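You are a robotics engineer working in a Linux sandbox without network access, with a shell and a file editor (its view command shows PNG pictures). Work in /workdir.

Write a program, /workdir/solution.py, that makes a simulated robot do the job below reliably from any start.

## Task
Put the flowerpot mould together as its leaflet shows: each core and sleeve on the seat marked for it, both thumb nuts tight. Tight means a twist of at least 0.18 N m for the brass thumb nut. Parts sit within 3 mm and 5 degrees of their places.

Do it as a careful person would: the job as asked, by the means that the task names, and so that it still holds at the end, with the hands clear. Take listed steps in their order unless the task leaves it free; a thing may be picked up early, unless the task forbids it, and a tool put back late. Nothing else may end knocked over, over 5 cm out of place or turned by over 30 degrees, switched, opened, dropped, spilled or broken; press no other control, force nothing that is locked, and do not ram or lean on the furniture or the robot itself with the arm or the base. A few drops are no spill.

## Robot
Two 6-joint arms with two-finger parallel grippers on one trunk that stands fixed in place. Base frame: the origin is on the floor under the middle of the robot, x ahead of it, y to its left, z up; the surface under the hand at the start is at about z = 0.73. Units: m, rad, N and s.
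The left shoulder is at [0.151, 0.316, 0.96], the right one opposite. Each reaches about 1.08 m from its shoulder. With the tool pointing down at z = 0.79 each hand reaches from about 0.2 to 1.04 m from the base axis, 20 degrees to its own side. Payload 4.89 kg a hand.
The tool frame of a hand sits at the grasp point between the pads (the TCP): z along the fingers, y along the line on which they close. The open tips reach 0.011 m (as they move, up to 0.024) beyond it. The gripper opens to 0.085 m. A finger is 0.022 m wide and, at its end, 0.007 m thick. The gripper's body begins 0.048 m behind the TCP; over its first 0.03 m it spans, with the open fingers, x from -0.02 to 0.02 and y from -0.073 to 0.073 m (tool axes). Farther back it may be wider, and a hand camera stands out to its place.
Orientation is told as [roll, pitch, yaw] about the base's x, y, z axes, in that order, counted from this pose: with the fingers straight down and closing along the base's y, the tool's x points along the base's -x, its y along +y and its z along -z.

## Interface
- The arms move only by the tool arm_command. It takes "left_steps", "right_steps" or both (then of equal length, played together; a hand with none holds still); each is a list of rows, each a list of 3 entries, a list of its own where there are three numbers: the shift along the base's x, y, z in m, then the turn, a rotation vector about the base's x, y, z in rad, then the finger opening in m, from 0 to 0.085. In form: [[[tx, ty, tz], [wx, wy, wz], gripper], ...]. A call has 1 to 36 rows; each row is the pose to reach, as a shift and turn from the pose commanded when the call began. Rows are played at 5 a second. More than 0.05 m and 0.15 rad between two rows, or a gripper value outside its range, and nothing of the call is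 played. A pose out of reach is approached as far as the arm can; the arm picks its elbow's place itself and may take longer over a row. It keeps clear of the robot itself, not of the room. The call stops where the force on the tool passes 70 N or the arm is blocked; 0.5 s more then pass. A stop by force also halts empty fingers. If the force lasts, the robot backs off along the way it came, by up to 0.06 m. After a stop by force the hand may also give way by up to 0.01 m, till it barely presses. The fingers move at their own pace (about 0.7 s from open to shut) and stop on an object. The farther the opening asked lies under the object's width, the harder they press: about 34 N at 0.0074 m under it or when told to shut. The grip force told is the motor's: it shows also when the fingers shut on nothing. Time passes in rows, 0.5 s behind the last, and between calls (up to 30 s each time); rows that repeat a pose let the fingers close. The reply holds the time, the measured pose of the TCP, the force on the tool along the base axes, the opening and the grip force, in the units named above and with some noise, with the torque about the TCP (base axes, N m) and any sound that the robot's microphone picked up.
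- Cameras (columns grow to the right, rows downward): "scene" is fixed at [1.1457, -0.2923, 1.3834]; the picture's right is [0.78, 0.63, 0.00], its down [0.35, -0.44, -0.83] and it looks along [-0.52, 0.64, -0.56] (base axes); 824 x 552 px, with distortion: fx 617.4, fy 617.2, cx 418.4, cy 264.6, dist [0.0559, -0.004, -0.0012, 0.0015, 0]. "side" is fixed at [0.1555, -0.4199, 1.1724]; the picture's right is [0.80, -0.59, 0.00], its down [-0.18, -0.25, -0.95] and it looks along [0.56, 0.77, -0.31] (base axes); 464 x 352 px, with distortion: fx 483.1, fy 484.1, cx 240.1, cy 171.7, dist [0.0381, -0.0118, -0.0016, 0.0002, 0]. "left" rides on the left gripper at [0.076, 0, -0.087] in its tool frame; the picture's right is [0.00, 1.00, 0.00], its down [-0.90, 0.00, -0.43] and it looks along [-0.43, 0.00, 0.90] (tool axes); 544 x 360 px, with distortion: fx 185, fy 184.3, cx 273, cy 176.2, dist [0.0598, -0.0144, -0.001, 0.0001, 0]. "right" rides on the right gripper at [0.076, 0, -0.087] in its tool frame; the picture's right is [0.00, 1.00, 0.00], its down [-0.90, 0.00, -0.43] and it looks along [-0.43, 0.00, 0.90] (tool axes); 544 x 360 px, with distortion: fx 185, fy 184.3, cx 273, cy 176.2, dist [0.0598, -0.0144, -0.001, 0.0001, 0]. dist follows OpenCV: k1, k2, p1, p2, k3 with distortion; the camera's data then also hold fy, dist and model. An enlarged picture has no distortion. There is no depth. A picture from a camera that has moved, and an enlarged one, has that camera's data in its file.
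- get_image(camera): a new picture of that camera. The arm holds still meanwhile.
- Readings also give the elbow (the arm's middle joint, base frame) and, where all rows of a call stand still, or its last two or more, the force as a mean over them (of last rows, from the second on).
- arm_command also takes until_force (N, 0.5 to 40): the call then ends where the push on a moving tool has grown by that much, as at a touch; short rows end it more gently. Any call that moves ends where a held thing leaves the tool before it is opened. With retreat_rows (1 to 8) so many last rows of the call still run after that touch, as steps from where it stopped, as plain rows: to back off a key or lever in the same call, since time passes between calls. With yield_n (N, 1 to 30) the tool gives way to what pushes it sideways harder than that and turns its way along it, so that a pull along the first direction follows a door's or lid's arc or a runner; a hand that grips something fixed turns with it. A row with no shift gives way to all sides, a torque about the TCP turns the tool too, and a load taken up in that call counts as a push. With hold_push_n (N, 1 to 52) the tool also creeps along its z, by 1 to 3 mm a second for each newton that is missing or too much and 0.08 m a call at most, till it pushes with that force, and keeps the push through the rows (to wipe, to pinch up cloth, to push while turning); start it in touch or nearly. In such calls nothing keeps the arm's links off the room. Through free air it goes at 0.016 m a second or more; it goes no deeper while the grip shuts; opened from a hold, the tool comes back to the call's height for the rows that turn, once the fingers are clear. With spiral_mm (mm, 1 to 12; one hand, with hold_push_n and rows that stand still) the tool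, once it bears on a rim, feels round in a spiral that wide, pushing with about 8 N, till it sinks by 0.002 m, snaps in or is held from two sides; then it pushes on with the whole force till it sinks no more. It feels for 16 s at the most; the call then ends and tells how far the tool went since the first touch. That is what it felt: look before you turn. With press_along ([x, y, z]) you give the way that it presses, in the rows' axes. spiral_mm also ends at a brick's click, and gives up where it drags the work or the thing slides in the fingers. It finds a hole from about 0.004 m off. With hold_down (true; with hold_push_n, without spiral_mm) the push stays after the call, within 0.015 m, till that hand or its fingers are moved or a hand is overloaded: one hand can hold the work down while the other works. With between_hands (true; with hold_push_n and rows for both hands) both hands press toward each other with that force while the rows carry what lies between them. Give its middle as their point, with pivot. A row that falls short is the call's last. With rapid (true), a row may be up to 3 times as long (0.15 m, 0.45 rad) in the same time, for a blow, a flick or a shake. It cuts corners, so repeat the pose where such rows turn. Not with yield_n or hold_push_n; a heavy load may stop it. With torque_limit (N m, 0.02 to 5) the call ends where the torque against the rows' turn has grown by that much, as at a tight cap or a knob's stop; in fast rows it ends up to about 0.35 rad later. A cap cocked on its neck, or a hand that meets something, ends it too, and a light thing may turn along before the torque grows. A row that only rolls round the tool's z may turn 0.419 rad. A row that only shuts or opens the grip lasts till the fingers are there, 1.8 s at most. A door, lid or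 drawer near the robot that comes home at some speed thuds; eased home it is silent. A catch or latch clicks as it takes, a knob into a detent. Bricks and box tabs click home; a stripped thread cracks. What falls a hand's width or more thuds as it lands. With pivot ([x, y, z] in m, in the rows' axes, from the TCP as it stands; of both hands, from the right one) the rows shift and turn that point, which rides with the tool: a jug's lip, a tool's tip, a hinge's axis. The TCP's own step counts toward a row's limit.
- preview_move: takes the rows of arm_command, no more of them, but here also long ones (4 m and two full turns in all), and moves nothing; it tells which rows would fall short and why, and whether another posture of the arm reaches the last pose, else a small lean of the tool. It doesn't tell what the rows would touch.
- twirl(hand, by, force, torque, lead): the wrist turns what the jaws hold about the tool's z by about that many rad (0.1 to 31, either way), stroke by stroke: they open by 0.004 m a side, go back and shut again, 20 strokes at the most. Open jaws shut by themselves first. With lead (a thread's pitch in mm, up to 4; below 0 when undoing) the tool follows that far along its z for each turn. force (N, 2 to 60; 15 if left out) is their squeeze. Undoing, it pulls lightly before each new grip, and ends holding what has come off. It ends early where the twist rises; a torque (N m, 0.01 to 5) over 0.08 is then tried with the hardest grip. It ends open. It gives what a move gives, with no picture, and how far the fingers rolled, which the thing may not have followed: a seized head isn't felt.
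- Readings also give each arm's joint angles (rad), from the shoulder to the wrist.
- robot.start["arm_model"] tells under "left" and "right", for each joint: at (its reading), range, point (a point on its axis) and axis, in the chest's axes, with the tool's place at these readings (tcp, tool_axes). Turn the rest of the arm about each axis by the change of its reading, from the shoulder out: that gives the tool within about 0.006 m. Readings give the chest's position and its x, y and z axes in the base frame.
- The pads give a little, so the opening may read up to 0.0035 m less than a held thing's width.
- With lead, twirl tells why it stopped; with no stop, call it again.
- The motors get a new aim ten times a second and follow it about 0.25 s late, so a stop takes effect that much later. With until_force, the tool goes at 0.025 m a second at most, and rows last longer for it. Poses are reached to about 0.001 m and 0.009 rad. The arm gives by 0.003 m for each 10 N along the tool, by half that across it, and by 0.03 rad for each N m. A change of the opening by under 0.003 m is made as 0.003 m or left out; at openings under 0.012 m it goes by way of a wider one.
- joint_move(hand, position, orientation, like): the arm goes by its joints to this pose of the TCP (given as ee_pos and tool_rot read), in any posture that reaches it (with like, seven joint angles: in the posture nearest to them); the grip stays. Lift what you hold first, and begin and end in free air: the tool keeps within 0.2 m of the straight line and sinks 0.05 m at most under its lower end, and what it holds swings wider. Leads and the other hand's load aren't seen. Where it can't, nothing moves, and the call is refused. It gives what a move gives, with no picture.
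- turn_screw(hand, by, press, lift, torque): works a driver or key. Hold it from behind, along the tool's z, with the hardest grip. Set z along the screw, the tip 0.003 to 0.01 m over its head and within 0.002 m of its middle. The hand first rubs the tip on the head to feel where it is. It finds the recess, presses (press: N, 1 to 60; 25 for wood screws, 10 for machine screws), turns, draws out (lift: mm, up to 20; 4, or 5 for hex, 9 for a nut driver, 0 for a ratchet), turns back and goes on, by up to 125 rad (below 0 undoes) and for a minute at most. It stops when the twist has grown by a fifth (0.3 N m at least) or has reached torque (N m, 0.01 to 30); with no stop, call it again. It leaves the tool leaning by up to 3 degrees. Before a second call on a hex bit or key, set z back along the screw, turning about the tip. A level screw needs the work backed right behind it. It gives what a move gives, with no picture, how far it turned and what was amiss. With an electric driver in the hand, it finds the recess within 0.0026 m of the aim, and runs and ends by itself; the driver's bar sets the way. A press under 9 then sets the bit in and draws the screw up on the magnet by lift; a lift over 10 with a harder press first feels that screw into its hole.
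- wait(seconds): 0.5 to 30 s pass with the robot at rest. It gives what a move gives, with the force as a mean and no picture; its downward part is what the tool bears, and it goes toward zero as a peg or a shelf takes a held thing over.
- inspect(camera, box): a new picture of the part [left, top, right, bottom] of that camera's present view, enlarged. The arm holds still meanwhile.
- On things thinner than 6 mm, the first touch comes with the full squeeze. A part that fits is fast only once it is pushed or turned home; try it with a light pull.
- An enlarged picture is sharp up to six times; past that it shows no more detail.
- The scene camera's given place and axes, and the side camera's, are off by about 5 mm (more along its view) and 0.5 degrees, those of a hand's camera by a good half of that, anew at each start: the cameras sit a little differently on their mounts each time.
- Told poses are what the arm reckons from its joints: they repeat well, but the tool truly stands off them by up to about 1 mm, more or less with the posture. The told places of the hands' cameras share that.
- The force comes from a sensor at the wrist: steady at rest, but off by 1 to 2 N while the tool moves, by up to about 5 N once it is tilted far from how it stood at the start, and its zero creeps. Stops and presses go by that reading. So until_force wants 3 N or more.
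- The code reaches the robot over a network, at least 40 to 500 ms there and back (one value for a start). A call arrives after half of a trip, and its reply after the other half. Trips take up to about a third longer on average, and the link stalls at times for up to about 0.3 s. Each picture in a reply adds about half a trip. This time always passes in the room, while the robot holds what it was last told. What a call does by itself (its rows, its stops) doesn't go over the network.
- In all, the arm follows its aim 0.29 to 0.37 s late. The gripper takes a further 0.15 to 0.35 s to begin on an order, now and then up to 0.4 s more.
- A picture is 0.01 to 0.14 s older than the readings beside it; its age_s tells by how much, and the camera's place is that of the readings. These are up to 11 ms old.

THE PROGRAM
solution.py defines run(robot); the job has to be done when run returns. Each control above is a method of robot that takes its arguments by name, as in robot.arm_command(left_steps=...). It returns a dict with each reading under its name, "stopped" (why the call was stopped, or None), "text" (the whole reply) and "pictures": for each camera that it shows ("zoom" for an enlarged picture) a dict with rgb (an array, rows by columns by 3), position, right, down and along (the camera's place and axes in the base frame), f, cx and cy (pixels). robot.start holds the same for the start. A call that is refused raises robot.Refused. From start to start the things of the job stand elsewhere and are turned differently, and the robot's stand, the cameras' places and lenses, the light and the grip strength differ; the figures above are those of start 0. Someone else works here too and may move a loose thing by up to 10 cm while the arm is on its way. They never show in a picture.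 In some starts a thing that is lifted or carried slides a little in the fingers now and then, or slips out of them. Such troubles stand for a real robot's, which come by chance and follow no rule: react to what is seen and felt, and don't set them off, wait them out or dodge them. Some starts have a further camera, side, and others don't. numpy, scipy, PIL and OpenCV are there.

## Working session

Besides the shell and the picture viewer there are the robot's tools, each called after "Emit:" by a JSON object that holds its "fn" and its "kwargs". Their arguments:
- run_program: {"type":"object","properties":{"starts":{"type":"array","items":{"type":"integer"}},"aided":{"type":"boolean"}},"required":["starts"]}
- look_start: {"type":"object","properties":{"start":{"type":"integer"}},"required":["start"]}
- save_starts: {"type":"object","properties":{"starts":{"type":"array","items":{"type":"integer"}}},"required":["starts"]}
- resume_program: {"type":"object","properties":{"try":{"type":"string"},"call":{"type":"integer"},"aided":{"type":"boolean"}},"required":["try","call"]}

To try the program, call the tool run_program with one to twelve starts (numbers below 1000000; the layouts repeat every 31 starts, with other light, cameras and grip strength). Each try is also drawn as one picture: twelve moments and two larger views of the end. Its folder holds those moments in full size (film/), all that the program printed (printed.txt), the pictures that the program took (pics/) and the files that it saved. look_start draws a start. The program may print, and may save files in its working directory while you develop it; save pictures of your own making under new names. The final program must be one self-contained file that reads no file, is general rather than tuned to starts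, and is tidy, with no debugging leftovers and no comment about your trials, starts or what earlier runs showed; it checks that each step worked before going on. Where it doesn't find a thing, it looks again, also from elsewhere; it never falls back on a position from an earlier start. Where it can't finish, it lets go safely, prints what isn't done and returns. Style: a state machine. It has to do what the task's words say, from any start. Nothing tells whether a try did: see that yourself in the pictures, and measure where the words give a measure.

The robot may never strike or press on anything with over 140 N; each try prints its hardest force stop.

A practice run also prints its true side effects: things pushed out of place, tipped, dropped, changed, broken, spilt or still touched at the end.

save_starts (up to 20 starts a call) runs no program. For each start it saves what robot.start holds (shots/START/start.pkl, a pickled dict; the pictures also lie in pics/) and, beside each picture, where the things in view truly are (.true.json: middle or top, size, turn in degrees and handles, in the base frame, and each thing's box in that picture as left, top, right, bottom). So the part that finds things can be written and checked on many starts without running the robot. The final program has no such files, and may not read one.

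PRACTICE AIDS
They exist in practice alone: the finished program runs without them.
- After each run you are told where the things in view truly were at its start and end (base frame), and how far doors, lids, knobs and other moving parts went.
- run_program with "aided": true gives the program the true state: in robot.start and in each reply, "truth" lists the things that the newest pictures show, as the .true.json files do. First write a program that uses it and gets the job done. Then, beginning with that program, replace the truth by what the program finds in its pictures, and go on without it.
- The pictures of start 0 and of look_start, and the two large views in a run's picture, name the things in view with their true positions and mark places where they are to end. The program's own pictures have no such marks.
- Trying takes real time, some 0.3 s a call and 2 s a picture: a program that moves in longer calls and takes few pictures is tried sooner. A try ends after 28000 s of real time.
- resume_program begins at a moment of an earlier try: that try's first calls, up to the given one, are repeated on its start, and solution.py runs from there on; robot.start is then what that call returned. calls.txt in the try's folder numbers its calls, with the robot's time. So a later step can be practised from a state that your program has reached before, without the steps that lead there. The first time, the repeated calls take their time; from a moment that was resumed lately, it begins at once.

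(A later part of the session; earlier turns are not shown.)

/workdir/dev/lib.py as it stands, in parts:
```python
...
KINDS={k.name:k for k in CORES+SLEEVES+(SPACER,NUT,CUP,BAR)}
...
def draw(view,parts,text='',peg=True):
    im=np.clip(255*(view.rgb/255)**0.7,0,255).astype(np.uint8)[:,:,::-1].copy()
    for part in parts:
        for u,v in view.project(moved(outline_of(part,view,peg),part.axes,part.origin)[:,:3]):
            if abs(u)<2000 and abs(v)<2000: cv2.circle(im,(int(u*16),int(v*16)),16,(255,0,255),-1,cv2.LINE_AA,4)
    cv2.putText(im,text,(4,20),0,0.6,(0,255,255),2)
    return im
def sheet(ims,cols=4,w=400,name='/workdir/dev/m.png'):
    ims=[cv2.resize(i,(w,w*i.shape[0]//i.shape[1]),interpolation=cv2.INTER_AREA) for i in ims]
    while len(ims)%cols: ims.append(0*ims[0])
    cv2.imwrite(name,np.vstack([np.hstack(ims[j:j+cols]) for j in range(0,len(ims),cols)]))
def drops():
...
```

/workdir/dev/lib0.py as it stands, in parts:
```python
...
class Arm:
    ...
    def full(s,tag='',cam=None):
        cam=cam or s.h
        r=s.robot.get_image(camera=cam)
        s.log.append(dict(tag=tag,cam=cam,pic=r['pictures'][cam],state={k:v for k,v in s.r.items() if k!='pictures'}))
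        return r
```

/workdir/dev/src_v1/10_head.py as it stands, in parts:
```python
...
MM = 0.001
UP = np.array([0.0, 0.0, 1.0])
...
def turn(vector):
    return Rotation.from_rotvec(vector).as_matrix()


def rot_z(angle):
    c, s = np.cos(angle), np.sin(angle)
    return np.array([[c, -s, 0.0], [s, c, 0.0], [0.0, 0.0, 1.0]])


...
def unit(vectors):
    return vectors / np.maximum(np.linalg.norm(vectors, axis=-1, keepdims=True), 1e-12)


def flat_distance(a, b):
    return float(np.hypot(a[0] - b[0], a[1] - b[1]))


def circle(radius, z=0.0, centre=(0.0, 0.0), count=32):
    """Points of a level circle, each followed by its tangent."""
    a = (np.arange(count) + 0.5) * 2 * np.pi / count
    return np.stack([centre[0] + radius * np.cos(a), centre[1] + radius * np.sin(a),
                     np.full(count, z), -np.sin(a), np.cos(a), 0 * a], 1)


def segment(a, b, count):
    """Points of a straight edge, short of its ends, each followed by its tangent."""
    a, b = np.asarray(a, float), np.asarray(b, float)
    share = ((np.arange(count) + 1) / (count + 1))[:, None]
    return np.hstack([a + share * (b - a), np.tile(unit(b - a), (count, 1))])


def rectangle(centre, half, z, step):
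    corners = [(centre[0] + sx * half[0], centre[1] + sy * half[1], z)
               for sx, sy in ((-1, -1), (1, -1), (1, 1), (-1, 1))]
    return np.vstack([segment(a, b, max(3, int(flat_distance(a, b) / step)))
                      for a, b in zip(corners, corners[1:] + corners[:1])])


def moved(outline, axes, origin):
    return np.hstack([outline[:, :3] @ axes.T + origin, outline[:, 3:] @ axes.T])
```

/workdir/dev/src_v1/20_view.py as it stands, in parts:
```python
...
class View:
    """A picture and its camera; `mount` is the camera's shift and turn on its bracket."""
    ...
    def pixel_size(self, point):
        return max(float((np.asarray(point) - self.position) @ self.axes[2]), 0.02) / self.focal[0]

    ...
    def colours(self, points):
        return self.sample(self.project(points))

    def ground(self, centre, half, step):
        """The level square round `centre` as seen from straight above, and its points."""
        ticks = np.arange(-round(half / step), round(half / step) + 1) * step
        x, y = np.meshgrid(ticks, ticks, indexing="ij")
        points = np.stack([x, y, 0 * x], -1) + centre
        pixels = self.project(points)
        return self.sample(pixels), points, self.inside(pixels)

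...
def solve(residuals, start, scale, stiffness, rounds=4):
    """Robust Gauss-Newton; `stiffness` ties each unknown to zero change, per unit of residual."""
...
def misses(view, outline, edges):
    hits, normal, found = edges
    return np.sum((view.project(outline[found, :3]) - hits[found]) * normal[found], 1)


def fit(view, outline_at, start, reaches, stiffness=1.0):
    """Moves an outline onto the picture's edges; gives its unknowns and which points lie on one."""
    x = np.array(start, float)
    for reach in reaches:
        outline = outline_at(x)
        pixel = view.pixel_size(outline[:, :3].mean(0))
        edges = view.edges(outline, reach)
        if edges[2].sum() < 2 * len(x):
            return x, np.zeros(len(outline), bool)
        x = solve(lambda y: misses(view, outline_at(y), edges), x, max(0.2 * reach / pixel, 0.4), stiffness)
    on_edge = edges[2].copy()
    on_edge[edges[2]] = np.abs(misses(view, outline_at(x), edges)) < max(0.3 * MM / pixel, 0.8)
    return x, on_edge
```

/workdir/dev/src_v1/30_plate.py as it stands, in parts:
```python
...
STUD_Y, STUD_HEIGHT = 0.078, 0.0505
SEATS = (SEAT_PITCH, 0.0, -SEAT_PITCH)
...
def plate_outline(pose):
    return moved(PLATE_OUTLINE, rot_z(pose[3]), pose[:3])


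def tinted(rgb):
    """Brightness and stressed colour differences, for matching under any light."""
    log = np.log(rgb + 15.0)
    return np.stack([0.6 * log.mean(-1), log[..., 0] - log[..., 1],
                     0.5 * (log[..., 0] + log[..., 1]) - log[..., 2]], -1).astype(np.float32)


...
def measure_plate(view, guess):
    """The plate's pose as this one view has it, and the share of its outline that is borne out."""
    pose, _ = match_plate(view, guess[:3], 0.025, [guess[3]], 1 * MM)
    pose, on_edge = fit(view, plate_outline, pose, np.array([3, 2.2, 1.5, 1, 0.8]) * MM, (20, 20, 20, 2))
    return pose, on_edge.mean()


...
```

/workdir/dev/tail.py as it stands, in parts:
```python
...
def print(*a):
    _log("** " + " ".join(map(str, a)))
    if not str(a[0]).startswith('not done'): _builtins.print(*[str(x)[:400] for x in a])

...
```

View /workdir/dev/m.png

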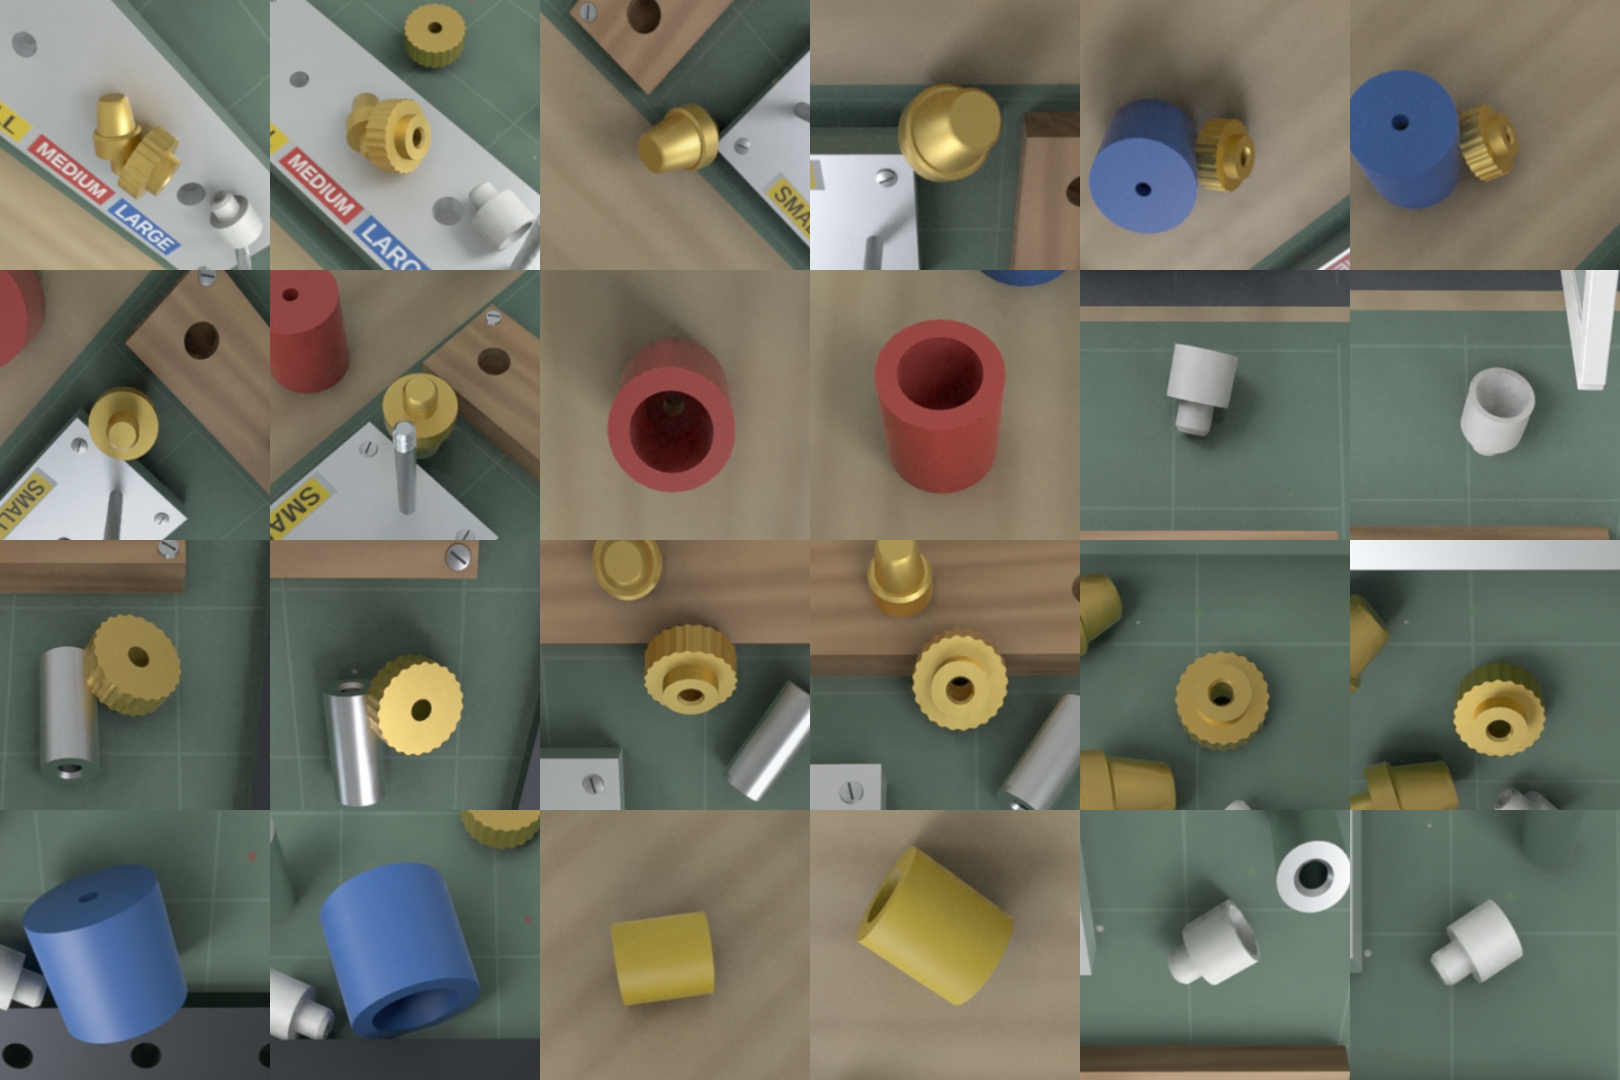

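```bash
cd /workdir && python3 - <<'E'
import re
p='src/20_view.py'; s=open(p).read()
i=s.index('def fit(view')
s=s[:i]+'''def fit(views, outlines_at, start, reaches, stiffness=1.0):
    """Moves an outline for each view onto its edges; gives the unknowns and the share that lies on one."""
    def residuals(y):
        return np.concatenate([misses(*each) for each in zip(views, outlines_at(y), edges)])

    x = np.array(start, float)
    for reach in reaches:
        outlines = outlines_at(x)
        pixel = views[0].pixel_size(outlines[0][:, :3].mean(0))
        edges = [view.edges(outline, reach) for view, outline in zip(views, outlines)]
        if sum(found.sum() for _, _, found in edges) < 2 * len(x):
            return x, 0.0
        x = solve(residuals, x, max(0.2 * reach / pixel, 0.4), stiffness)
    return x, np.sum(np.abs(residuals(x)) < max(0.3 * MM / pixel, 0.8)) / sum(map(len, outlines))
'''
open(p,'w').write(s)
p='src/30_plate.py'; s=open(p).read()
s=s.replace('''    pose, on_edge = fit(view, plate_outline, pose, np.array([3, 2.2, 1.5, 1, 0.8]) * MM, (20, 20, 20, 2))
    return pose, on_edge.mean()
''','''    return fit([view], lambda x: [plate_outline(x)], pose, np.array([3, 2.2, 1.5, 1, 0.8]) * MM, (20, 20, 20, 2))
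''')
open(p,'w').write(s)
E
cat > src/40_parts.py <<'E'


# ---------------------------------------------------------------- the parts
# A part's frame: origin in the middle of the face that it rests on, z up along its axis.

@dataclass(frozen=True, eq=False)
class Kind:
    name: str
    profile: np.ndarray      # (radius, height) of the outside, from the bottom up
    bores: np.ndarray        # radii of the openings in the bottom and the top face
    tint: tuple              # ranges of log(red / green) and log(green / blue)

    @property
    def radius(self):
        return self.profile[:, 0].max()

    @property
    def height(self):
        return self.profile[-1, 1]

    @property
    def peg(self):
        return -self.profile[0, 1]

    @property
    def band(self):
        """The heights between which it is widest; the fingers hold it there."""
        return self.profile[self.profile[:, 0] == self.radius, 1]


def kind(name, profile, bores, tint):
    return Kind(name, np.array(profile) * MM, np.array(bores) * MM, tint)


def core(name, peg, flange, top, height):
    return kind(name, [(peg - 1, -9), (peg, -8), (peg, 0), (flange, 0), (flange, 7), (flange - 1, 8),
                       (flange - 2.2, 8), (top + 0.9, height - 1), (top, height)], (0, 0), YELLOW)


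def tube(name, radius, height, bores, tint):
    return kind(name, [(radius, 0), (radius, height)], bores, tint)


YELLOW, RED, BLUE = ((-0.1, 0.45), (0.45, 3)), ((0.45, 3), (-0.4, 0.5)), ((-3, -0.15), (-3, -0.25))
GREY, BLACK = ((-0.2, 0.2), (-0.25, 0.25)), ((-0.25, 0.2), (-0.4, 0.2))
CORES = (core("small core", 4, 9, 4.6, 19), core("medium core", 5, 11, 5.85, 22),
         core("large core", 6, 13, 7.05, 25))
SLEEVES = (tube("yellow sleeve", 15, 34, (9.4, 2.95), YELLOW), tube("red sleeve", 17, 34, (11.4, 2.95), RED),
           tube("blue sleeve", 19, 34, (13.4, 2.95), BLUE))
SPACER = tube("spacer", 8, 34, (4.4, 4.4), GREY)
NUT = kind("thumb nut", [(7, 0), (7, 5), (13, 5), (13, 14)], (3.25, 3.25), YELLOW)
CUP = kind("pouring cup", [(3.8, -9), (4.8, -8), (4.8, 0), (9, 0), (9, 14)], (0, 7.35), GREY)
BAR = tube("clamp bar", 18, 10, (5.1, 5.1), BLACK)
BAR_HALF = (0.091, 0.018)
BAR_HOLES = ((-STUD_Y, 3.4 * MM), (STUD_Y, 3.4 * MM)) + tuple((y, BAR.bores[1]) for y in SEATS)


@dataclass(eq=False)
class Part:
    kind: Kind
    origin: np.ndarray
    axes: np.ndarray = field(default_factory=lambda: np.eye(3))
    support: float = 0.0     # share of its outline that the pictures bore out

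    def at(self, height):
        return self.origin + height * self.axes[:, 2]

    @property
    def middle(self):
        return self.at((self.kind.height - self.kind.peg) / 2)

    @property
    def yaw(self):
        return float(np.arctan2(self.axes[1, 0], self.axes[0, 0]))

    @property
    def tilt(self):
        return float(np.arccos(np.clip(self.axes[2, 2], -1, 1)))


def centred(sort, middle, axes):
    return Part(sort, middle - (sort.height - sort.peg) / 2 * axes[:, 2], axes)


def attitude(tilt, toward):
    """The axes of a round part whose top is tilted toward a level direction; its y stays level."""
    return rot_z(toward) @ turn([0.0, tilt, 0.0])


def top_outline(sort):
    rims = [circle(sort.profile[-1, 0], sort.height, count=40)]
    return np.vstack(rims + [circle(sort.bores[1], sort.height, count=28)] * bool(sort.bores[1]))


def round_outline(sort, eye, with_peg):
    """The rims and flanks of a round part that can be seen from `eye`, in the part's frame."""
    radii, heights = sort.profile.T
    rims = {sort.height: radii[-1], **{height: sort.radius for height in sort.band}}
    if with_peg:
        rims[heights[0]] = radii[0]
    pieces = [circle(radius, height, count=int(radius / (0.4 * MM)) + 8) for height, radius in rims.items()]
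    for bore, height, outward in zip(sort.bores, heights[[0, -1]], (-1, 1)):
        if bore and outward * unit(eye - height * UP)[2] > 0.2:
            pieces.append(circle(bore, height, count=int(bore / (0.4 * MM)) + 12))
    toward, away = np.arctan2(eye[1], eye[0]), np.hypot(eye[0], eye[1])
    for (r0, h0), (r1, h1) in zip(sort.profile[:-1], sort.profile[1:]):
        if h1 - h0 > 4 * MM and (h0 >= 0 or with_peg):
            cosine = (r0 + (r1 - r0) / (h1 - h0) * (eye[2] - h0)) / max(away, 1e-6)
            count = int((h1 - h0) * away / np.linalg.norm(eye) / (1.5 * MM)) + 1
            for a in toward + np.arccos(cosine) * np.array([-1, 1]) if abs(cosine) < 0.9 else ():
                pieces.append(segment((r0 * np.cos(a), r0 * np.sin(a), h0), (r1 * np.cos(a), r1 * np.sin(a), h1), count))
    outline = np.vstack(pieces)
    rays = outline[:, None, :3] + unit(eye - outline[:, :3])[:, None] * (np.arange(1, 40) * MM)[:, None]
    depth = np.interp(rays[..., 2], heights, radii, 0, 0) - np.hypot(rays[..., 0], rays[..., 1])
    return outline[depth.max(1) < 0.05 * MM]


def bar_outline(eye):
    """The bar's holes, and on each side the top edge or, if that side shows, the bottom edge."""
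    pieces = [circle(radius, BAR.height, (x, 0.0), 16) for x, radius in BAR_HOLES]
    for axis, count in ((0, 10), (1, 36)):
        for sign in (-1, 1):
            ends = np.zeros((2, 3))
            ends[:, axis] = sign * BAR_HALF[axis]
            ends[:, 1 - axis] = -BAR_HALF[1 - axis], BAR_HALF[1 - axis]
            ends[:, 2] = 0.0 if sign * eye[axis] > BAR_HALF[axis] else BAR.height
            pieces.append(segment(*ends, count))
    return np.vstack(pieces)


def outline_of(part, view, with_peg=False):
    eye = part.axes.T @ (view.position - part.origin)
    return bar_outline(eye) if part.kind is BAR else round_outline(part.kind, eye, with_peg)


def refine(views, part, outlines, reaches, stiffness):
    """Fits a part's shift and its turn about its middle, starting from where it is thought to be."""
    def changed(x):
        return centred(part.kind, part.middle + x[:3], turn(x[3:]) @ part.axes)

    def outlines_at(x):
        guess = changed(x)
        return [moved(outline, guess.axes, guess.origin) for outline in outlines]

    x, support = fit(views, outlines_at, np.zeros(6), np.array(reaches) * MM, stiffness)
    return replace(changed(x), support=support)


# How stiffly a fit keeps a part's x, y, z and its turn about them.
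FREE, FIXED = 10.0, 1e7
STANDING = (FREE, FREE, FIXED, FIXED, FIXED, FIXED)
SLIDING = (FREE, FREE, FIXED, FIXED, FIXED, 1.0)
TUMBLED = (FREE, FREE, 200.0, 1.0, 1.0, 1.0)


def has_tint(colour, tint):
    red, green, blue = np.moveaxis(np.log(colour + 8.0), -1, 0)
    return ((tint[0][0] < red - green) & (red - green < tint[0][1])
            & (tint[1][0] < green - blue) & (green - blue < tint[1][1]))


def face_matches(view, part):
    """Whether the top face has the part's colour, is even, and is brighter than its opening."""
    sort, bore = part.kind, part.kind.bores[1]
    ring = circle((sort.profile[-1, 0] + bore) / 2, sort.height)
    face = view.colours(moved(ring, part.axes, part.origin)[:, :3])
    hole = view.colours(moved(circle(0.5 * bore, sort.height), part.axes, part.origin)[:, :3])
    colour = np.median(face, 0)
    even = np.percentile(np.linalg.norm(tinted(face) - tinted(colour), axis=1), 75) < 0.4
    hollow = not bore or np.percentile(hole.sum(1), 30) < (0.9 if sort is CUP else 0.7) * colour.sum()
    return has_tint(colour, sort.tint) and even and hollow


def peaks(score, least, apart, count):
    """Indices of the best local maxima."""
    tops = np.argwhere((score >= cv2.dilate(score, np.ones((2 * apart + 1,) * 2))) & (score > least))
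    return [tuple(t) for t in tops[np.argsort(-score[tuple(tops.T)])][:count]]


def edge_field(image):
    """The edges' direction at each pixel as a doubled angle, of length 1 where there is a clear edge."""
    log = np.log(image + 25.0)
    slope = cv2.Sobel(log, -1, 0, 1) + 1j * cv2.Sobel(log, -1, 1, 0)
    doubled = (slope ** 2).sum(-1)
    return doubled / (np.abs(doubled) + 0.08)


def outline_score(edges, outline, step):
    """For each pixel: how well an outline centred there runs along the edges (up to 1)."""
    half = int(np.abs(outline[:, :2]).max() / step) + 2
    kernel = np.zeros((2 * half + 1,) * 2, complex)
    cells = np.round(outline[:, :2] / step).astype(int) + half
    np.add.at(kernel, tuple(cells.T), -(outline[:, 3] + 1j * outline[:, 4]) ** 2 / len(outline))
    return sum(cv2.filter2D(pick(edges).astype(np.float32), -1, pick(kernel).astype(np.float32),
                            borderType=cv2.BORDER_CONSTANT) for pick in (np.real, np.imag))


def find_round(view, sort, centre, reach):
    """The upright parts of one kind that rest at the height of `centre`, within `reach` of it."""
    top = np.asarray(centre) + sort.height * UP
    step = max(view.pixel_size(top), sort.profile[-1, 0] / 16)
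    image, points, seen = view.ground(top, reach + sort.radius + 2 * step, step)
    outline = top_outline(sort)
    score = outline_score(edge_field(image) * seen, outline, step)
    found = []
    for cell in peaks(score, 0.4, 3, 8):
        part = Part(sort, points[cell] - sort.height * UP)
        part = refine([view], part, [outline], (1.2 + step / MM, 0.8, 0.6), STANDING)
        if (part.support > 0.62 and np.abs(part.origin - centre).max() < reach and face_matches(view, part)
                and all(flat_distance(part.origin, other.origin) > sort.radius for other in found)):
            found.append(part)
    return found


BAR_YAWS = np.arange(60) * np.pi / 60


def find_bar(view, centre, reach):
    """The bar, if it lies at the height of `centre` within `reach` of it."""
    step = 1.5 * MM
    image, points, seen = view.ground(np.asarray(centre) + BAR.height * UP, reach + BAR_HALF[0], step)
    edges = edge_field(image) * seen
    outline = bar_outline(UP)
    scores = np.array([outline_score(edges, moved(outline, rot_z(yaw), 0), step) for yaw in BAR_YAWS])
    best = None
    for cell in peaks(scores.max(0), 0.15, 3, 6):
        part = Part(BAR, points[cell] - BAR.height * UP, rot_z(BAR_YAWS[np.argmax(scores[:, cell[0], cell[1]])]))
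        part = refine([view], part, [outline_of(part, view)], (4, 3, 2, 1.2, 0.8), SLIDING)
        face = moved(rectangle((0, 0), (0.085, 0.012), BAR.height, 8 * MM), part.axes, part.origin)[:, :3]
        if (part.support > (best.support if best else 0.55) and np.abs(part.origin - centre).max() < reach
                and has_tint(np.median(view.colours(face), 0), BAR.tint)):
            best = part
    return [best] if best else []


def find(view, sort, centre, reach):
    return find_bar(view, centre, reach) if sort is BAR else find_round(view, sort, centre, reach)
E
cat > src/45_astray.py <<'E'


# ---------------------------------------------------------------- parts that lie anyhow

def all_attitudes(sort):
    """Axes in even steps over all that look different."""
    if sort is BAR:
        return [rot_z(yaw) for yaw in BAR_YAWS]
    tilts = np.linspace(0.0, np.pi, 13)[:7 if sort is SPACER else 13]
    return [attitude(tilt, toward) for tilt in tilts
            for toward in np.linspace(0.0, 2 * np.pi, int(24 * np.sin(tilt)) + 1, endpoint=False)]


def cast(view, points, height):
    """Where the camera's rays through points meet a level plane."""
    rays = points - view.position
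    return view.position + rays * (height - view.position[2]) / rays[..., 2:]


def search(views, sort, centre, reach, rise, attitudes):
    """For each spot within `reach` of `centre` and `rise` of its height: the best pose there, and its score."""
    step = 2 * MM if sort is BAR else max(sort.height + sort.peg, 2 * sort.radius) / 20
    ticks = [np.arange(-round(half / step), round(half / step) + 1) * step for half in (reach, reach, rise)]
    spots = centre + np.stack(np.meshgrid(*ticks, indexing="ij"), -1)
    fields = []
    for view in views:
        cells = np.round((cast(view, spots, centre[2]) - centre)[..., :2] / step).astype(int)
        half = np.abs(cells).max() + (50 if sort is BAR else 16)
        image, _, seen = view.ground(centre, half * step, step / 3)
        image = cv2.blur(image, (3, 3))[::3, ::3]
        fields.append((view, edge_field(image) * seen[::3, ::3], tuple(np.moveaxis(cells + half, -1, 0))))
    best, choice = np.full(spots.shape[:3], -1.0), np.zeros(spots.shape[:3], int)
    for k, axes in enumerate(attitudes):
        part, score = centred(sort, centre, axes), 0.0
        for view, edges, cells in fields:
            outline = moved(outline_of(part, view, True), part.axes, part.origin)
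            flat = cast(view, outline[:, :3], centre[2])
            along = unit(cast(view, outline[:, :3] + 1e-4 * outline[:, 3:], centre[2]) - flat)
            score = score + outline_score(edges, np.hstack([flat - centre, along]), step)[cells] / len(views)
        choice[score > best] = k
        best = np.maximum(best, score)
    return spots, best, choice


def polish(views, part):
    """A tumbled part's pose fitted to the views; the outline is drawn anew as it turns."""
    for reaches in ((3, 2), (1.5, 1), (0.8, 0.6)):
        part = refine(views, part, [outline_of(part, view, True) for view in views], reaches, TUMBLED)
    return part
E
cat > dev/t7.py <<'E'
from lib import *
D=drops()
def axis_err(part,t): return np.degrees(part.tilt)-t['tilt'] if part.kind is not SPACER else min(abs(np.degrees(part.tilt)-t['tilt']),abs(180-np.degrees(part.tilt)-t['tilt']))
res=[]
for i,it in enumerate(D):
    if sys.argv[1:] and str(i) not in sys.argv[1:]: continue
    sort=KINDS[it['kind']]; t=it['truth']; c=np.array(t['centre'])
    if sort is BAR: continue
    t0=time.time()
    views=[View(p,it['mount']) for p,_ in it['views'][1:4]]
    A=all_attitudes(sort); centre=np.r_[it['views'][1][1][:2],0.755]
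    spots,best,choice=search(views,sort,centre,0.012,0.024,A)
    t1=time.time()
    cands=[]
    order=np.argsort(-best.ravel()); used=[]
    for j in order[:400]:
        cell=np.unravel_index(j,best.shape)
        if choice[cell] in used: continue
        used.append(choice[cell]); cands.append((best[cell],polish(views,centred(sort,spots[cell],A[choice[cell]]))))
        if len(used)>=4: break
    k=int(np.argmax([p.support for _,p in cands])); p=cands[k][1]
    f=polish(views,centred(sort,p.middle,p.axes@np.diag([1,-1,-1])))
    e=(p.middle-c)*1000
    bad=np.abs(e).max()>1.3 or abs(axis_err(p,t))>3
    print(i,it['kind'][:8],t['tilt'],f'sc{cands[0][0]:.2f} k{k} s{p.support:.2f} flip{f.support:.2f}',e,f'{axis_err(p,t):.1f}','BAD' if bad else '',f'{t1-t0:.1f} {time.time()-t1:.1f}' if i<3 else '')
    res.append((i,p.origin,p.axes))
pickle.dump(res,open('t7.pkl','wb'))
E
cd dev && python3 t7.py
```

```text
0 large co 106 sc0.55 k1 s0.46 flip0.31 [-1.8  0.7 -2.7] 23.2 BAD 1.4 0.3
1 medium c 107 sc0.55 k3 s0.42 flip0.36 [-4.4  6.1 -8.1] -74.7 BAD 1.3 0.3
2 small co 101 sc0.55 k1 s0.97 flip0.34 [-0.9 -0.4 -0.4] -0.2  1.4 0.3
3 pouring  90 sc0.49 k2 s0.79 flip0.29 [-0.7 -0.6 -0.2] 0.2  
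4 pouring  90 sc0.47 k0 s0.80 flip0.29 [-0.8 -0.6 -0.4] -0.8  
5 spacer 0 sc0.78 k0 s0.92 flip0.93 [-0.5  0.1 -0.2] 0.3  
6 spacer 90 sc0.48 k3 s0.58 flip0.59 [-1.1  0.4 -1.2] 0.6  
7 thumb nu 0 sc0.88 k1 s0.89 flip0.53 [-1.  -0.8 -0.5] 0.2  
8 thumb nu 118 sc0.63 k1 s0.64 flip0.35 [-1.9  3.3 -2.8] -56.2 BAD 
9 yellow s 0 sc0.89 k0 s0.93 flip0.64 [-0.6 -0.  -0.6] 0.2  
10 red slee 90 sc0.77 k2 s0.80 flip0.80 [-0.6 -0.4 -0. ] -0.2  
11 blue sle 90 sc0.70 k1 s0.92 flip0.79 [-0.7 -0.2 -0.4] -0.0  
13 large co 48 sc0.59 k0 s0.70 flip0.36 [-0.8  0.4 -0.6] 0.7  
14 medium c 107 sc0.51 k0 s0.90 flip0.44 [-0.8  1.  -0.7] -0.6  
15 small co 0 sc0.78 k0 s0.85 flip0.53 [-0.3  0.   0.3] 0.8  
16 pouring  0 sc0.73 k1 s0.86 flip0.46 [-0.8  0.1  0.6] 0.5  
17 pouring  90 sc0.51 k0 s0.76 flip0.39 [-0.6  0.5  0.2] 0.3  
18 spacer 90 sc0.47 k0 s0.61 flip0.74 [-1.3 -0.3 -0.1] 0.5  
19 spacer 90 sc0.54 k0 s0.59 flip0.56 [-2.3  2.1  1.4] 1.3 BAD 
20 thumb nu 0 sc0.78 k0 s0.87 flip0.52 [-0.3  0.  -0.1] 0.2  
21 thumb nu 119 sc0.57 k1 s0.60 flip0.32 [-2.9 -2.7 -2.6] -58.1 BAD 
22 yellow s 90 sc0.68 k0 s0.99 flip0.98 [-0.5  0.5 -0.1] 0.2  
23 red slee 0 sc0.94 k0 s0.98 flip0.68 [-0.8  0.5 -0.6] 0.1  
24 blue sle 90 sc0.75 k0 s0.77 flip0.89 [-0.8  0.6  0.2] 0.0  
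26 large co 180 sc0.65 k2 s0.85 flip0.38 [ 0.4 -0.5 -0.2] -0.8  
27 medium c 0 sc0.79 k0 s0.78 flip0.42 [ 0.  -1.   0.1] 0.1  
28 small co 107 sc0.53 k0 s0.81 flip0.40 [-0.  -0.4 -0.4] -0.1  
29 pouring  90 sc0.49 k0 s0.67 flip0.26 [-0.3 -0.5  0.1] -0.1  
30 pouring  0 sc0.70 k2 s0.96 flip0.47 [-0.6  0.  -0.2] 0.1  
31 spacer 0 sc0.81 k0 s0.96 flip0.94 [-0.3 -0.1 -0. ] 0.4  
32 spacer 90 sc0.54 k3 s0.82 flip0.54 [-0.7 -0.5 -0.3] 0.9  
33 thumb nu 0 sc0.90 k2 s0.85 flip0.51 [-0.1 -0.4 -0.3] 0.9  
34 yellow s 0 sc0.93 k0 s0.83 flip0.56 [-0.5 -0.6  0.2] 0.3  
35 red slee 180 sc0.89 k3 s0.86 flip0.62 [-0.  -0.7 -0.3] -0.2  
36 blue sle 90 sc0.77 k1 s0.93 flip0.95 [-0.2  0.1 -0.3] 0.1  
38 large co 106 sc0.54 k0 s0.73 flip0.34 [-1.1  1.3  0.4] 0.3 BAD 
39 medium c 106 sc0.45 k0 s0.78 flip0.32 [-1.1  1.1  0.7] -0.0  
40 small co 107 sc0.50 k0 s0.81 flip0.42 [-0.6  0.5  0.1] -0.7  
41 pouring  0 sc0.79 k1 s0.98 flip0.41 [-1.3  1.   0.4] 0.4  
42 pouring  64 sc0.70 k0 s0.92 flip0.39 [-1.1  0.3 -0.7] -0.5  
43 spacer 90 sc0.56 k1 s0.89 flip0.46 [-1.3  0.4  0.4] 0.4  
44 spacer 90 sc0.52 k3 s0.81 flip0.85 [-0.9  0.6 -0.1] 0.1  
45 thumb nu 0 sc0.78 k3 s0.93 flip0.56 [-1.   1.3 -0.7] 0.3 BAD 
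46 thumb nu 25 sc0.78 k0 s0.77 flip0.25 [-0.8  0.7  0.5] 0.6  
47 yellow s 0 sc0.82 k0 s0.98 flip0.67 [-1.1  0.4 -0. ] 0.2  
48 red slee 90 sc0.78 k1 s0.80 flip0.63 [-0.5  1.   0.6] 0.0  
49 blue sle 90 sc0.75 k0 s0.99 flip0.99 [-1.   0.7 -0.1] -0.1  
50 large co 106 sc0.56 k1 s0.77 flip0.35 [-0.3  0.5 -0.4] -0.5  
51 medium c 0 sc0.87 k0 s0.92 flip0.47 [-0.2  1.2  0.1] 0.4  
52 small co 107 sc0.45 k2 s0.38 flip0.32 [-3.6 -2.2 -4.5] -87.7 BAD 
53 pouring  90 sc0.48 k1 s0.81 flip0.37 [-0.1  1.1 -0. ] 0.6  
54 pouring  90 sc0.48 k0 s0.83 flip0.30 [0.1 1.2 0.1] 0.4  
55 spacer 90 sc0.49 k0 s0.74 flip0.50 [-0.6  1.3  0.1] 0.2  
56 thumb nu 0 sc0.79 k2 s0.92 flip0.56 [-0.2  1.1 -0.4] 0.1  
57 thumb nu 0 sc0.84 k0 s0.86 flip0.49 [-0.3  1.   0. ] 0.3  
58 yellow s 90 sc0.83 k0 s0.88 flip0.71 [ 0.3  0.5 -0. ] -0.1  
59 large co 106 sc0.55 k3 s0.31 flip0.23 [-3.6  5.2 -8.7] -74.6 BAD 
60 medium c 107 sc0.48 k1 s0.88 flip0.35 [ 0.4 -0.3 -2.2] -0.6 BAD 
61 small co 0 sc0.83 k0 s0.83 flip0.51 [ 1.   0.9 -2. ] 0.6 BAD 
62 pouring  0 sc0.79 k0 s0.97 flip0.44 [ 0.1  0.2 -1.7] 0.4 BAD 
63 pouring  90 sc0.46 k0 s0.88 flip0.28 [ 0.4  0.2 -0.8] -0.2  
64 spacer 90 sc0.55 k1 s0.48 flip0.47 [ 0.3  0.5 -0.5] 3.3 BAD 
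65 spacer 90 sc0.59 k0 s0.88 flip0.88 [ 0.7  0.5 -1.3] 0.1  
66 thumb nu 137 sc0.76 k1 s0.65 flip0.33 [ 0.5  3.4 -5. ] -94.4 BAD 
67 thumb nu 180 sc0.78 k1 s0.65 flip0.44 [ 0.1  0.3 -6.5] -178.1 BAD 
68 yellow s 0 sc0.91 k0 s0.98 flip0.65 [ 0.3  0.4 -0.9] 0.1  
69 blue sle 90 sc0.77 k0 s0.91 flip0.75 [-0.2  0.5 -1.8] 0.0 BAD 
70 large co 0 sc0.84 k0 s0.73 flip0.44 [ 1.1  0.4 -0. ] 0.3  
71 medium c 106 sc0.52 k0 s0.29 flip0.40 [ 1.9  2.9 -6. ] -57.9 BAD 
72 small co 0 sc0.80 k3 s0.92 flip0.66 [ 1.1  0.3 -0.3] 0.8  
73 pouring  90 sc0.53 k0 s0.46 flip0.33 [ 4.8  0.2 -3.9] -82.3 BAD 
74 pouring  90 sc0.70 k0 s0.78 flip0.29 [ 1.2  0.4 -0.1] 0.7  
75 spacer 90 sc0.60 k2 s0.92 flip0.92 [ 1.   0.1 -0.1] 0.2  
76 spacer 90 sc0.55 k0 s0.87 flip0.89 [0.8 0.5 0. ] 0.1  
77 thumb nu 0 sc0.85 k1 s0.93 flip0.55 [ 0.6  0.6 -0.3] 0.7  
78 yellow s 90 sc0.72 k0 s0.98 flip0.93 [ 0.6  0.6 -0.2] 0.2  
79 red slee 0 sc0.88 k3 s0.98 flip0.66 [ 0.5  0.2 -0.3] 0.3  
80 blue sle 0 sc0.87 k3 s0.90 flip0.60 [1.2 0.9 0.3] 0.3  
82 large co 0 sc0.82 k0 s0.84 flip0.30 [-0.9 -1.2  0.1] 0.0  
83 small co 99 sc0.53 k1 s0.88 flip0.49 [-1.2 -0.2 -0.3] 0.1  
84 pouring  90 sc0.69 k2 s0.94 flip0.35 [-0.2  0.   0. ] 0.2  
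85 pouring  90 sc0.45 k2 s0.91 flip0.37 [-0.5 -0.5  0.2] 0.2  
86 spacer 0 sc0.76 k0 s0.75 flip0.77 [-1.2 -0.2  0.3] 0.4  
87 spacer 0 sc0.75 k0 s0.96 flip0.94 [-1.4 -0.7  0.1] 0.2 BAD 
88 blue sle 90 sc0.79 k0 s0.86 flip0.71 [-1.  -0.5 -0.4] 0.1  
```

```bash
cd /workdir && python3 - <<'E'
p='src/45_astray.py'; s=open(p).read()
i=s.index('def search(')
s=s[:i]+'''def search(views, sort, centre, reach, rise, attitudes):
    """Spots within `reach` of `centre` and `rise` of its height, and how well each attitude shows at each."""
    step = 2 * MM if sort is BAR else max(sort.height + sort.peg, 2 * sort.radius) / 20
    ticks = [np.arange(-round(half / step), round(half / step) + 1) * step for half in (reach, reach, rise)]
    spots = centre + np.stack(np.meshgrid(*ticks, indexing="ij"), -1)
    scores = np.zeros((len(attitudes),) + spots.shape[:3], np.float32)
    for view in views:
        cells = np.round((cast(view, spots, centre[2]) - centre)[..., :2] / step).astype(int)
        half = np.abs(cells).max() + (50 if sort is BAR else 16)
        image, _, seen = view.ground(centre, half * step, step / 3)
        edges = edge_field(cv2.blur(image, (3, 3))[::3, ::3]) * seen[::3, ::3]
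        for score, axes in zip(scores, attitudes):
            part = centred(sort, centre, axes)
            outline = moved(outline_of(part, view, True), axes, part.origin)
            flat = cast(view, outline[:, :3], centre[2])
            along = unit(cast(view, outline[:, :3] + 1e-4 * outline[:, 3:], centre[2]) - flat)
            score += outline_score(edges, np.hstack([flat - centre, along]), step)[tuple((cells + half).T)].T
    return spots, scores / len(views)


def guesses(sort, spots, scores, attitudes, count):
    """The best-scoring poses that differ clearly in attitude."""
    spots, scores = spots.reshape(-1, 3), scores.reshape(len(attitudes), -1)
    chosen = []
    for k in np.argsort(-scores.max(1)):
        if len(chosen) < count and all(other.axes[:, 2] @ attitudes[k][:, 2] < 0.93 for other in chosen):
            chosen.append(centred(sort, spots[np.argmax(scores[k])], attitudes[k]))
    return chosen


def polish(views, part):
    """A tumbled part's pose fitted to the views; the outline is drawn anew as it turns."""
    for reaches in ((3, 2), (1.5, 1), (0.8, 0.6)):
        part = refine(views, part, [outline_of(part, view, True) for view in views], reaches, TUMBLED)
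    return part
'''
open(p,'w').write(s)
E
cat > dev/t7.py <<'E'
from lib import *
D=drops()
def axis_err(part,t): return np.degrees(part.tilt)-t['tilt'] if part.kind is not SPACER else min(abs(np.degrees(part.tilt)-t['tilt']),abs(180-np.degrees(part.tilt)-t['tilt']))
res=[]; ims=[]
for i,it in enumerate(D):
    if sys.argv[1:] and str(i) not in sys.argv[1:]: continue
    sort=KINDS[it['kind']]; t=it['truth']; c=np.array(t['centre'])
    if sort is BAR or (t['tilt']==0 and not sys.argv[1:]): continue
    views=[View(p,it['mount']) for p,_ in it['views'][1:4]]
    A=all_attitudes(sort); centre=np.r_[it['views'][1][1][:2],0.755]
    spots,scores=search(views,sort,centre,0.012,0.024,A)
    G=guesses(sort,spots,scores,A,30)
    cands=[polish(views,g) for g in G]
    ok=[np.abs(p.middle-c).max()<0.003 and abs(axis_err(p,t))<4 for p in cands]
    k=int(np.argmax([p.support for p in cands])); p=cands[k]
    e=(p.middle-c)*1000
    first=ok.index(True) if any(ok) else -1
    wrong=max([q.support for q,o in zip(cands,ok) if not o],default=0)
    print(f"{i} {it['kind'][:7]} {t['tilt']} first{first} k{k} s{p.support:.2f} w{wrong:.2f}",'' if ok[k] else f'BAD {e} {axis_err(p,t):.1f}',end=' | ' if len(res)%2==0 else '\n')
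    res.append((i,p.origin,p.axes))
    if not ok[k] or p.support<0.7: ims+=[draw(v,[p],str(i))[40:320,132:412] for v in views]
pickle.dump(res,open('t7.pkl','wb'))
if ims: sheet(ims[:24],6,260)
E
cd dev && time python3 t7.py
```

```text
0 large c 106 first3 k3 s0.95 w0.41  | 1 medium  107 first4 k4 s0.82 w0.38 
2 small c 101 first0 k0 s0.95 w0.29  | 3 pouring 90 first0 k0 s0.78 w0.67 
4 pouring 90 first0 k0 s0.80 w0.34  | 6 spacer 90 first-1 k5 s0.39 w0.39 BAD [-2.4 15.2 16. ] 33.3
8 thumb n 118 first0 k1 s0.71 w0.71 BAD [-2.   3.3 -2.7] -55.9 | 10 red sle 90 first0 k1 s0.80 w0.36 
11 blue sl 90 first0 k1 s0.91 w0.25  | 13 large c 48 first0 k0 s0.70 w0.52 
14 medium  107 first0 k0 s0.90 w0.44  | 17 pouring 90 first0 k0 s0.76 w0.60 
18 spacer 90 first0 k0 s0.61 w0.46  | 19 spacer 90 first0 k0 s0.59 w0.50 
21 thumb n 119 first0 k1 s0.60 w0.60 BAD [-2.9 -2.7 -2.6] -58.1 | 22 yellow  90 first0 k1 s1.00 w0.26 
24 blue sl 90 first0 k1 s0.88 w0.30  | 26 large c 180 first1 k2 s0.85 w0.61 
28 small c 107 first0 k0 s0.81 w0.51  | 29 pouring 90 first0 k14 s0.81 w0.65 
32 spacer 90 first0 k0 s0.65 w0.47  | 35 red sle 180 first0 k0 s0.85 w0.59 
36 blue sl 90 first0 k1 s0.92 w0.29  | 38 large c 106 first0 k0 s0.73 w0.38 
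39 medium  106 first0 k0 s0.78 w0.41  | 40 small c 107 first0 k0 s0.81 w0.51 
42 pouring 64 first0 k28 s0.93 w0.72  | 43 spacer 90 first0 k0 s0.57 w0.44 
44 spacer 90 first2 k2 s0.81 w0.51  | 46 thumb n 25 first0 k7 s0.79 w0.42 
48 red sle 90 first0 k1 s0.78 w0.31  | 49 blue sl 90 first0 k0 s0.99 w0.45 
50 large c 106 first1 k1 s0.77 w0.39  | 52 small c 107 first4 k4 s0.83 w0.40 
53 pouring 90 first1 k7 s0.82 w0.69  | 54 pouring 90 first0 k0 s0.83 w0.68 
55 spacer 90 first0 k1 s0.74 w0.32  | 58 yellow  90 first0 k0 s0.86 w0.39 
59 large c 106 first3 k21 s0.87 w0.34  | 60 medium  107 first1 k1 s0.88 w0.40 
63 pouring 90 first0 k0 s0.88 w0.41  | 64 spacer 90 first0 k0 s0.35 w0.33 
65 spacer 90 first0 k0 s0.88 w0.44  | 66 thumb n 137 first0 k1 s0.66 w0.66 BAD [ 0.4  3.4 -5. ] -94.4
67 thumb n 180 first2 k1 s0.67 w0.67 BAD [ 0.1  0.3 -6.5] -178.2 | 69 blue sl 90 first0 k0 s0.91 w0.27 
71 medium  106 first3 k3 s0.78 w0.41  | 73 pouring 90 first3 k3 s0.89 w0.64 
74 pouring 90 first0 k0 s0.86 w0.66  | 75 spacer 90 first0 k1 s0.92 w0.58 
76 spacer 90 first0 k1 s0.88 w0.38  | 78 yellow  90 first0 k0 s0.98 w0.30 
83 small c 99 first0 k0 s0.88 w0.50  | 84 pouring 90 first0 k0 s0.94 w0.76 
85 pouring 90 first2 k2 s0.91 w0.66  | 88 blue sl 90 first0 k0 s0.86 w0.26 
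real	2m0.570s
user	2m0.244s
sys	0m0.456s
```

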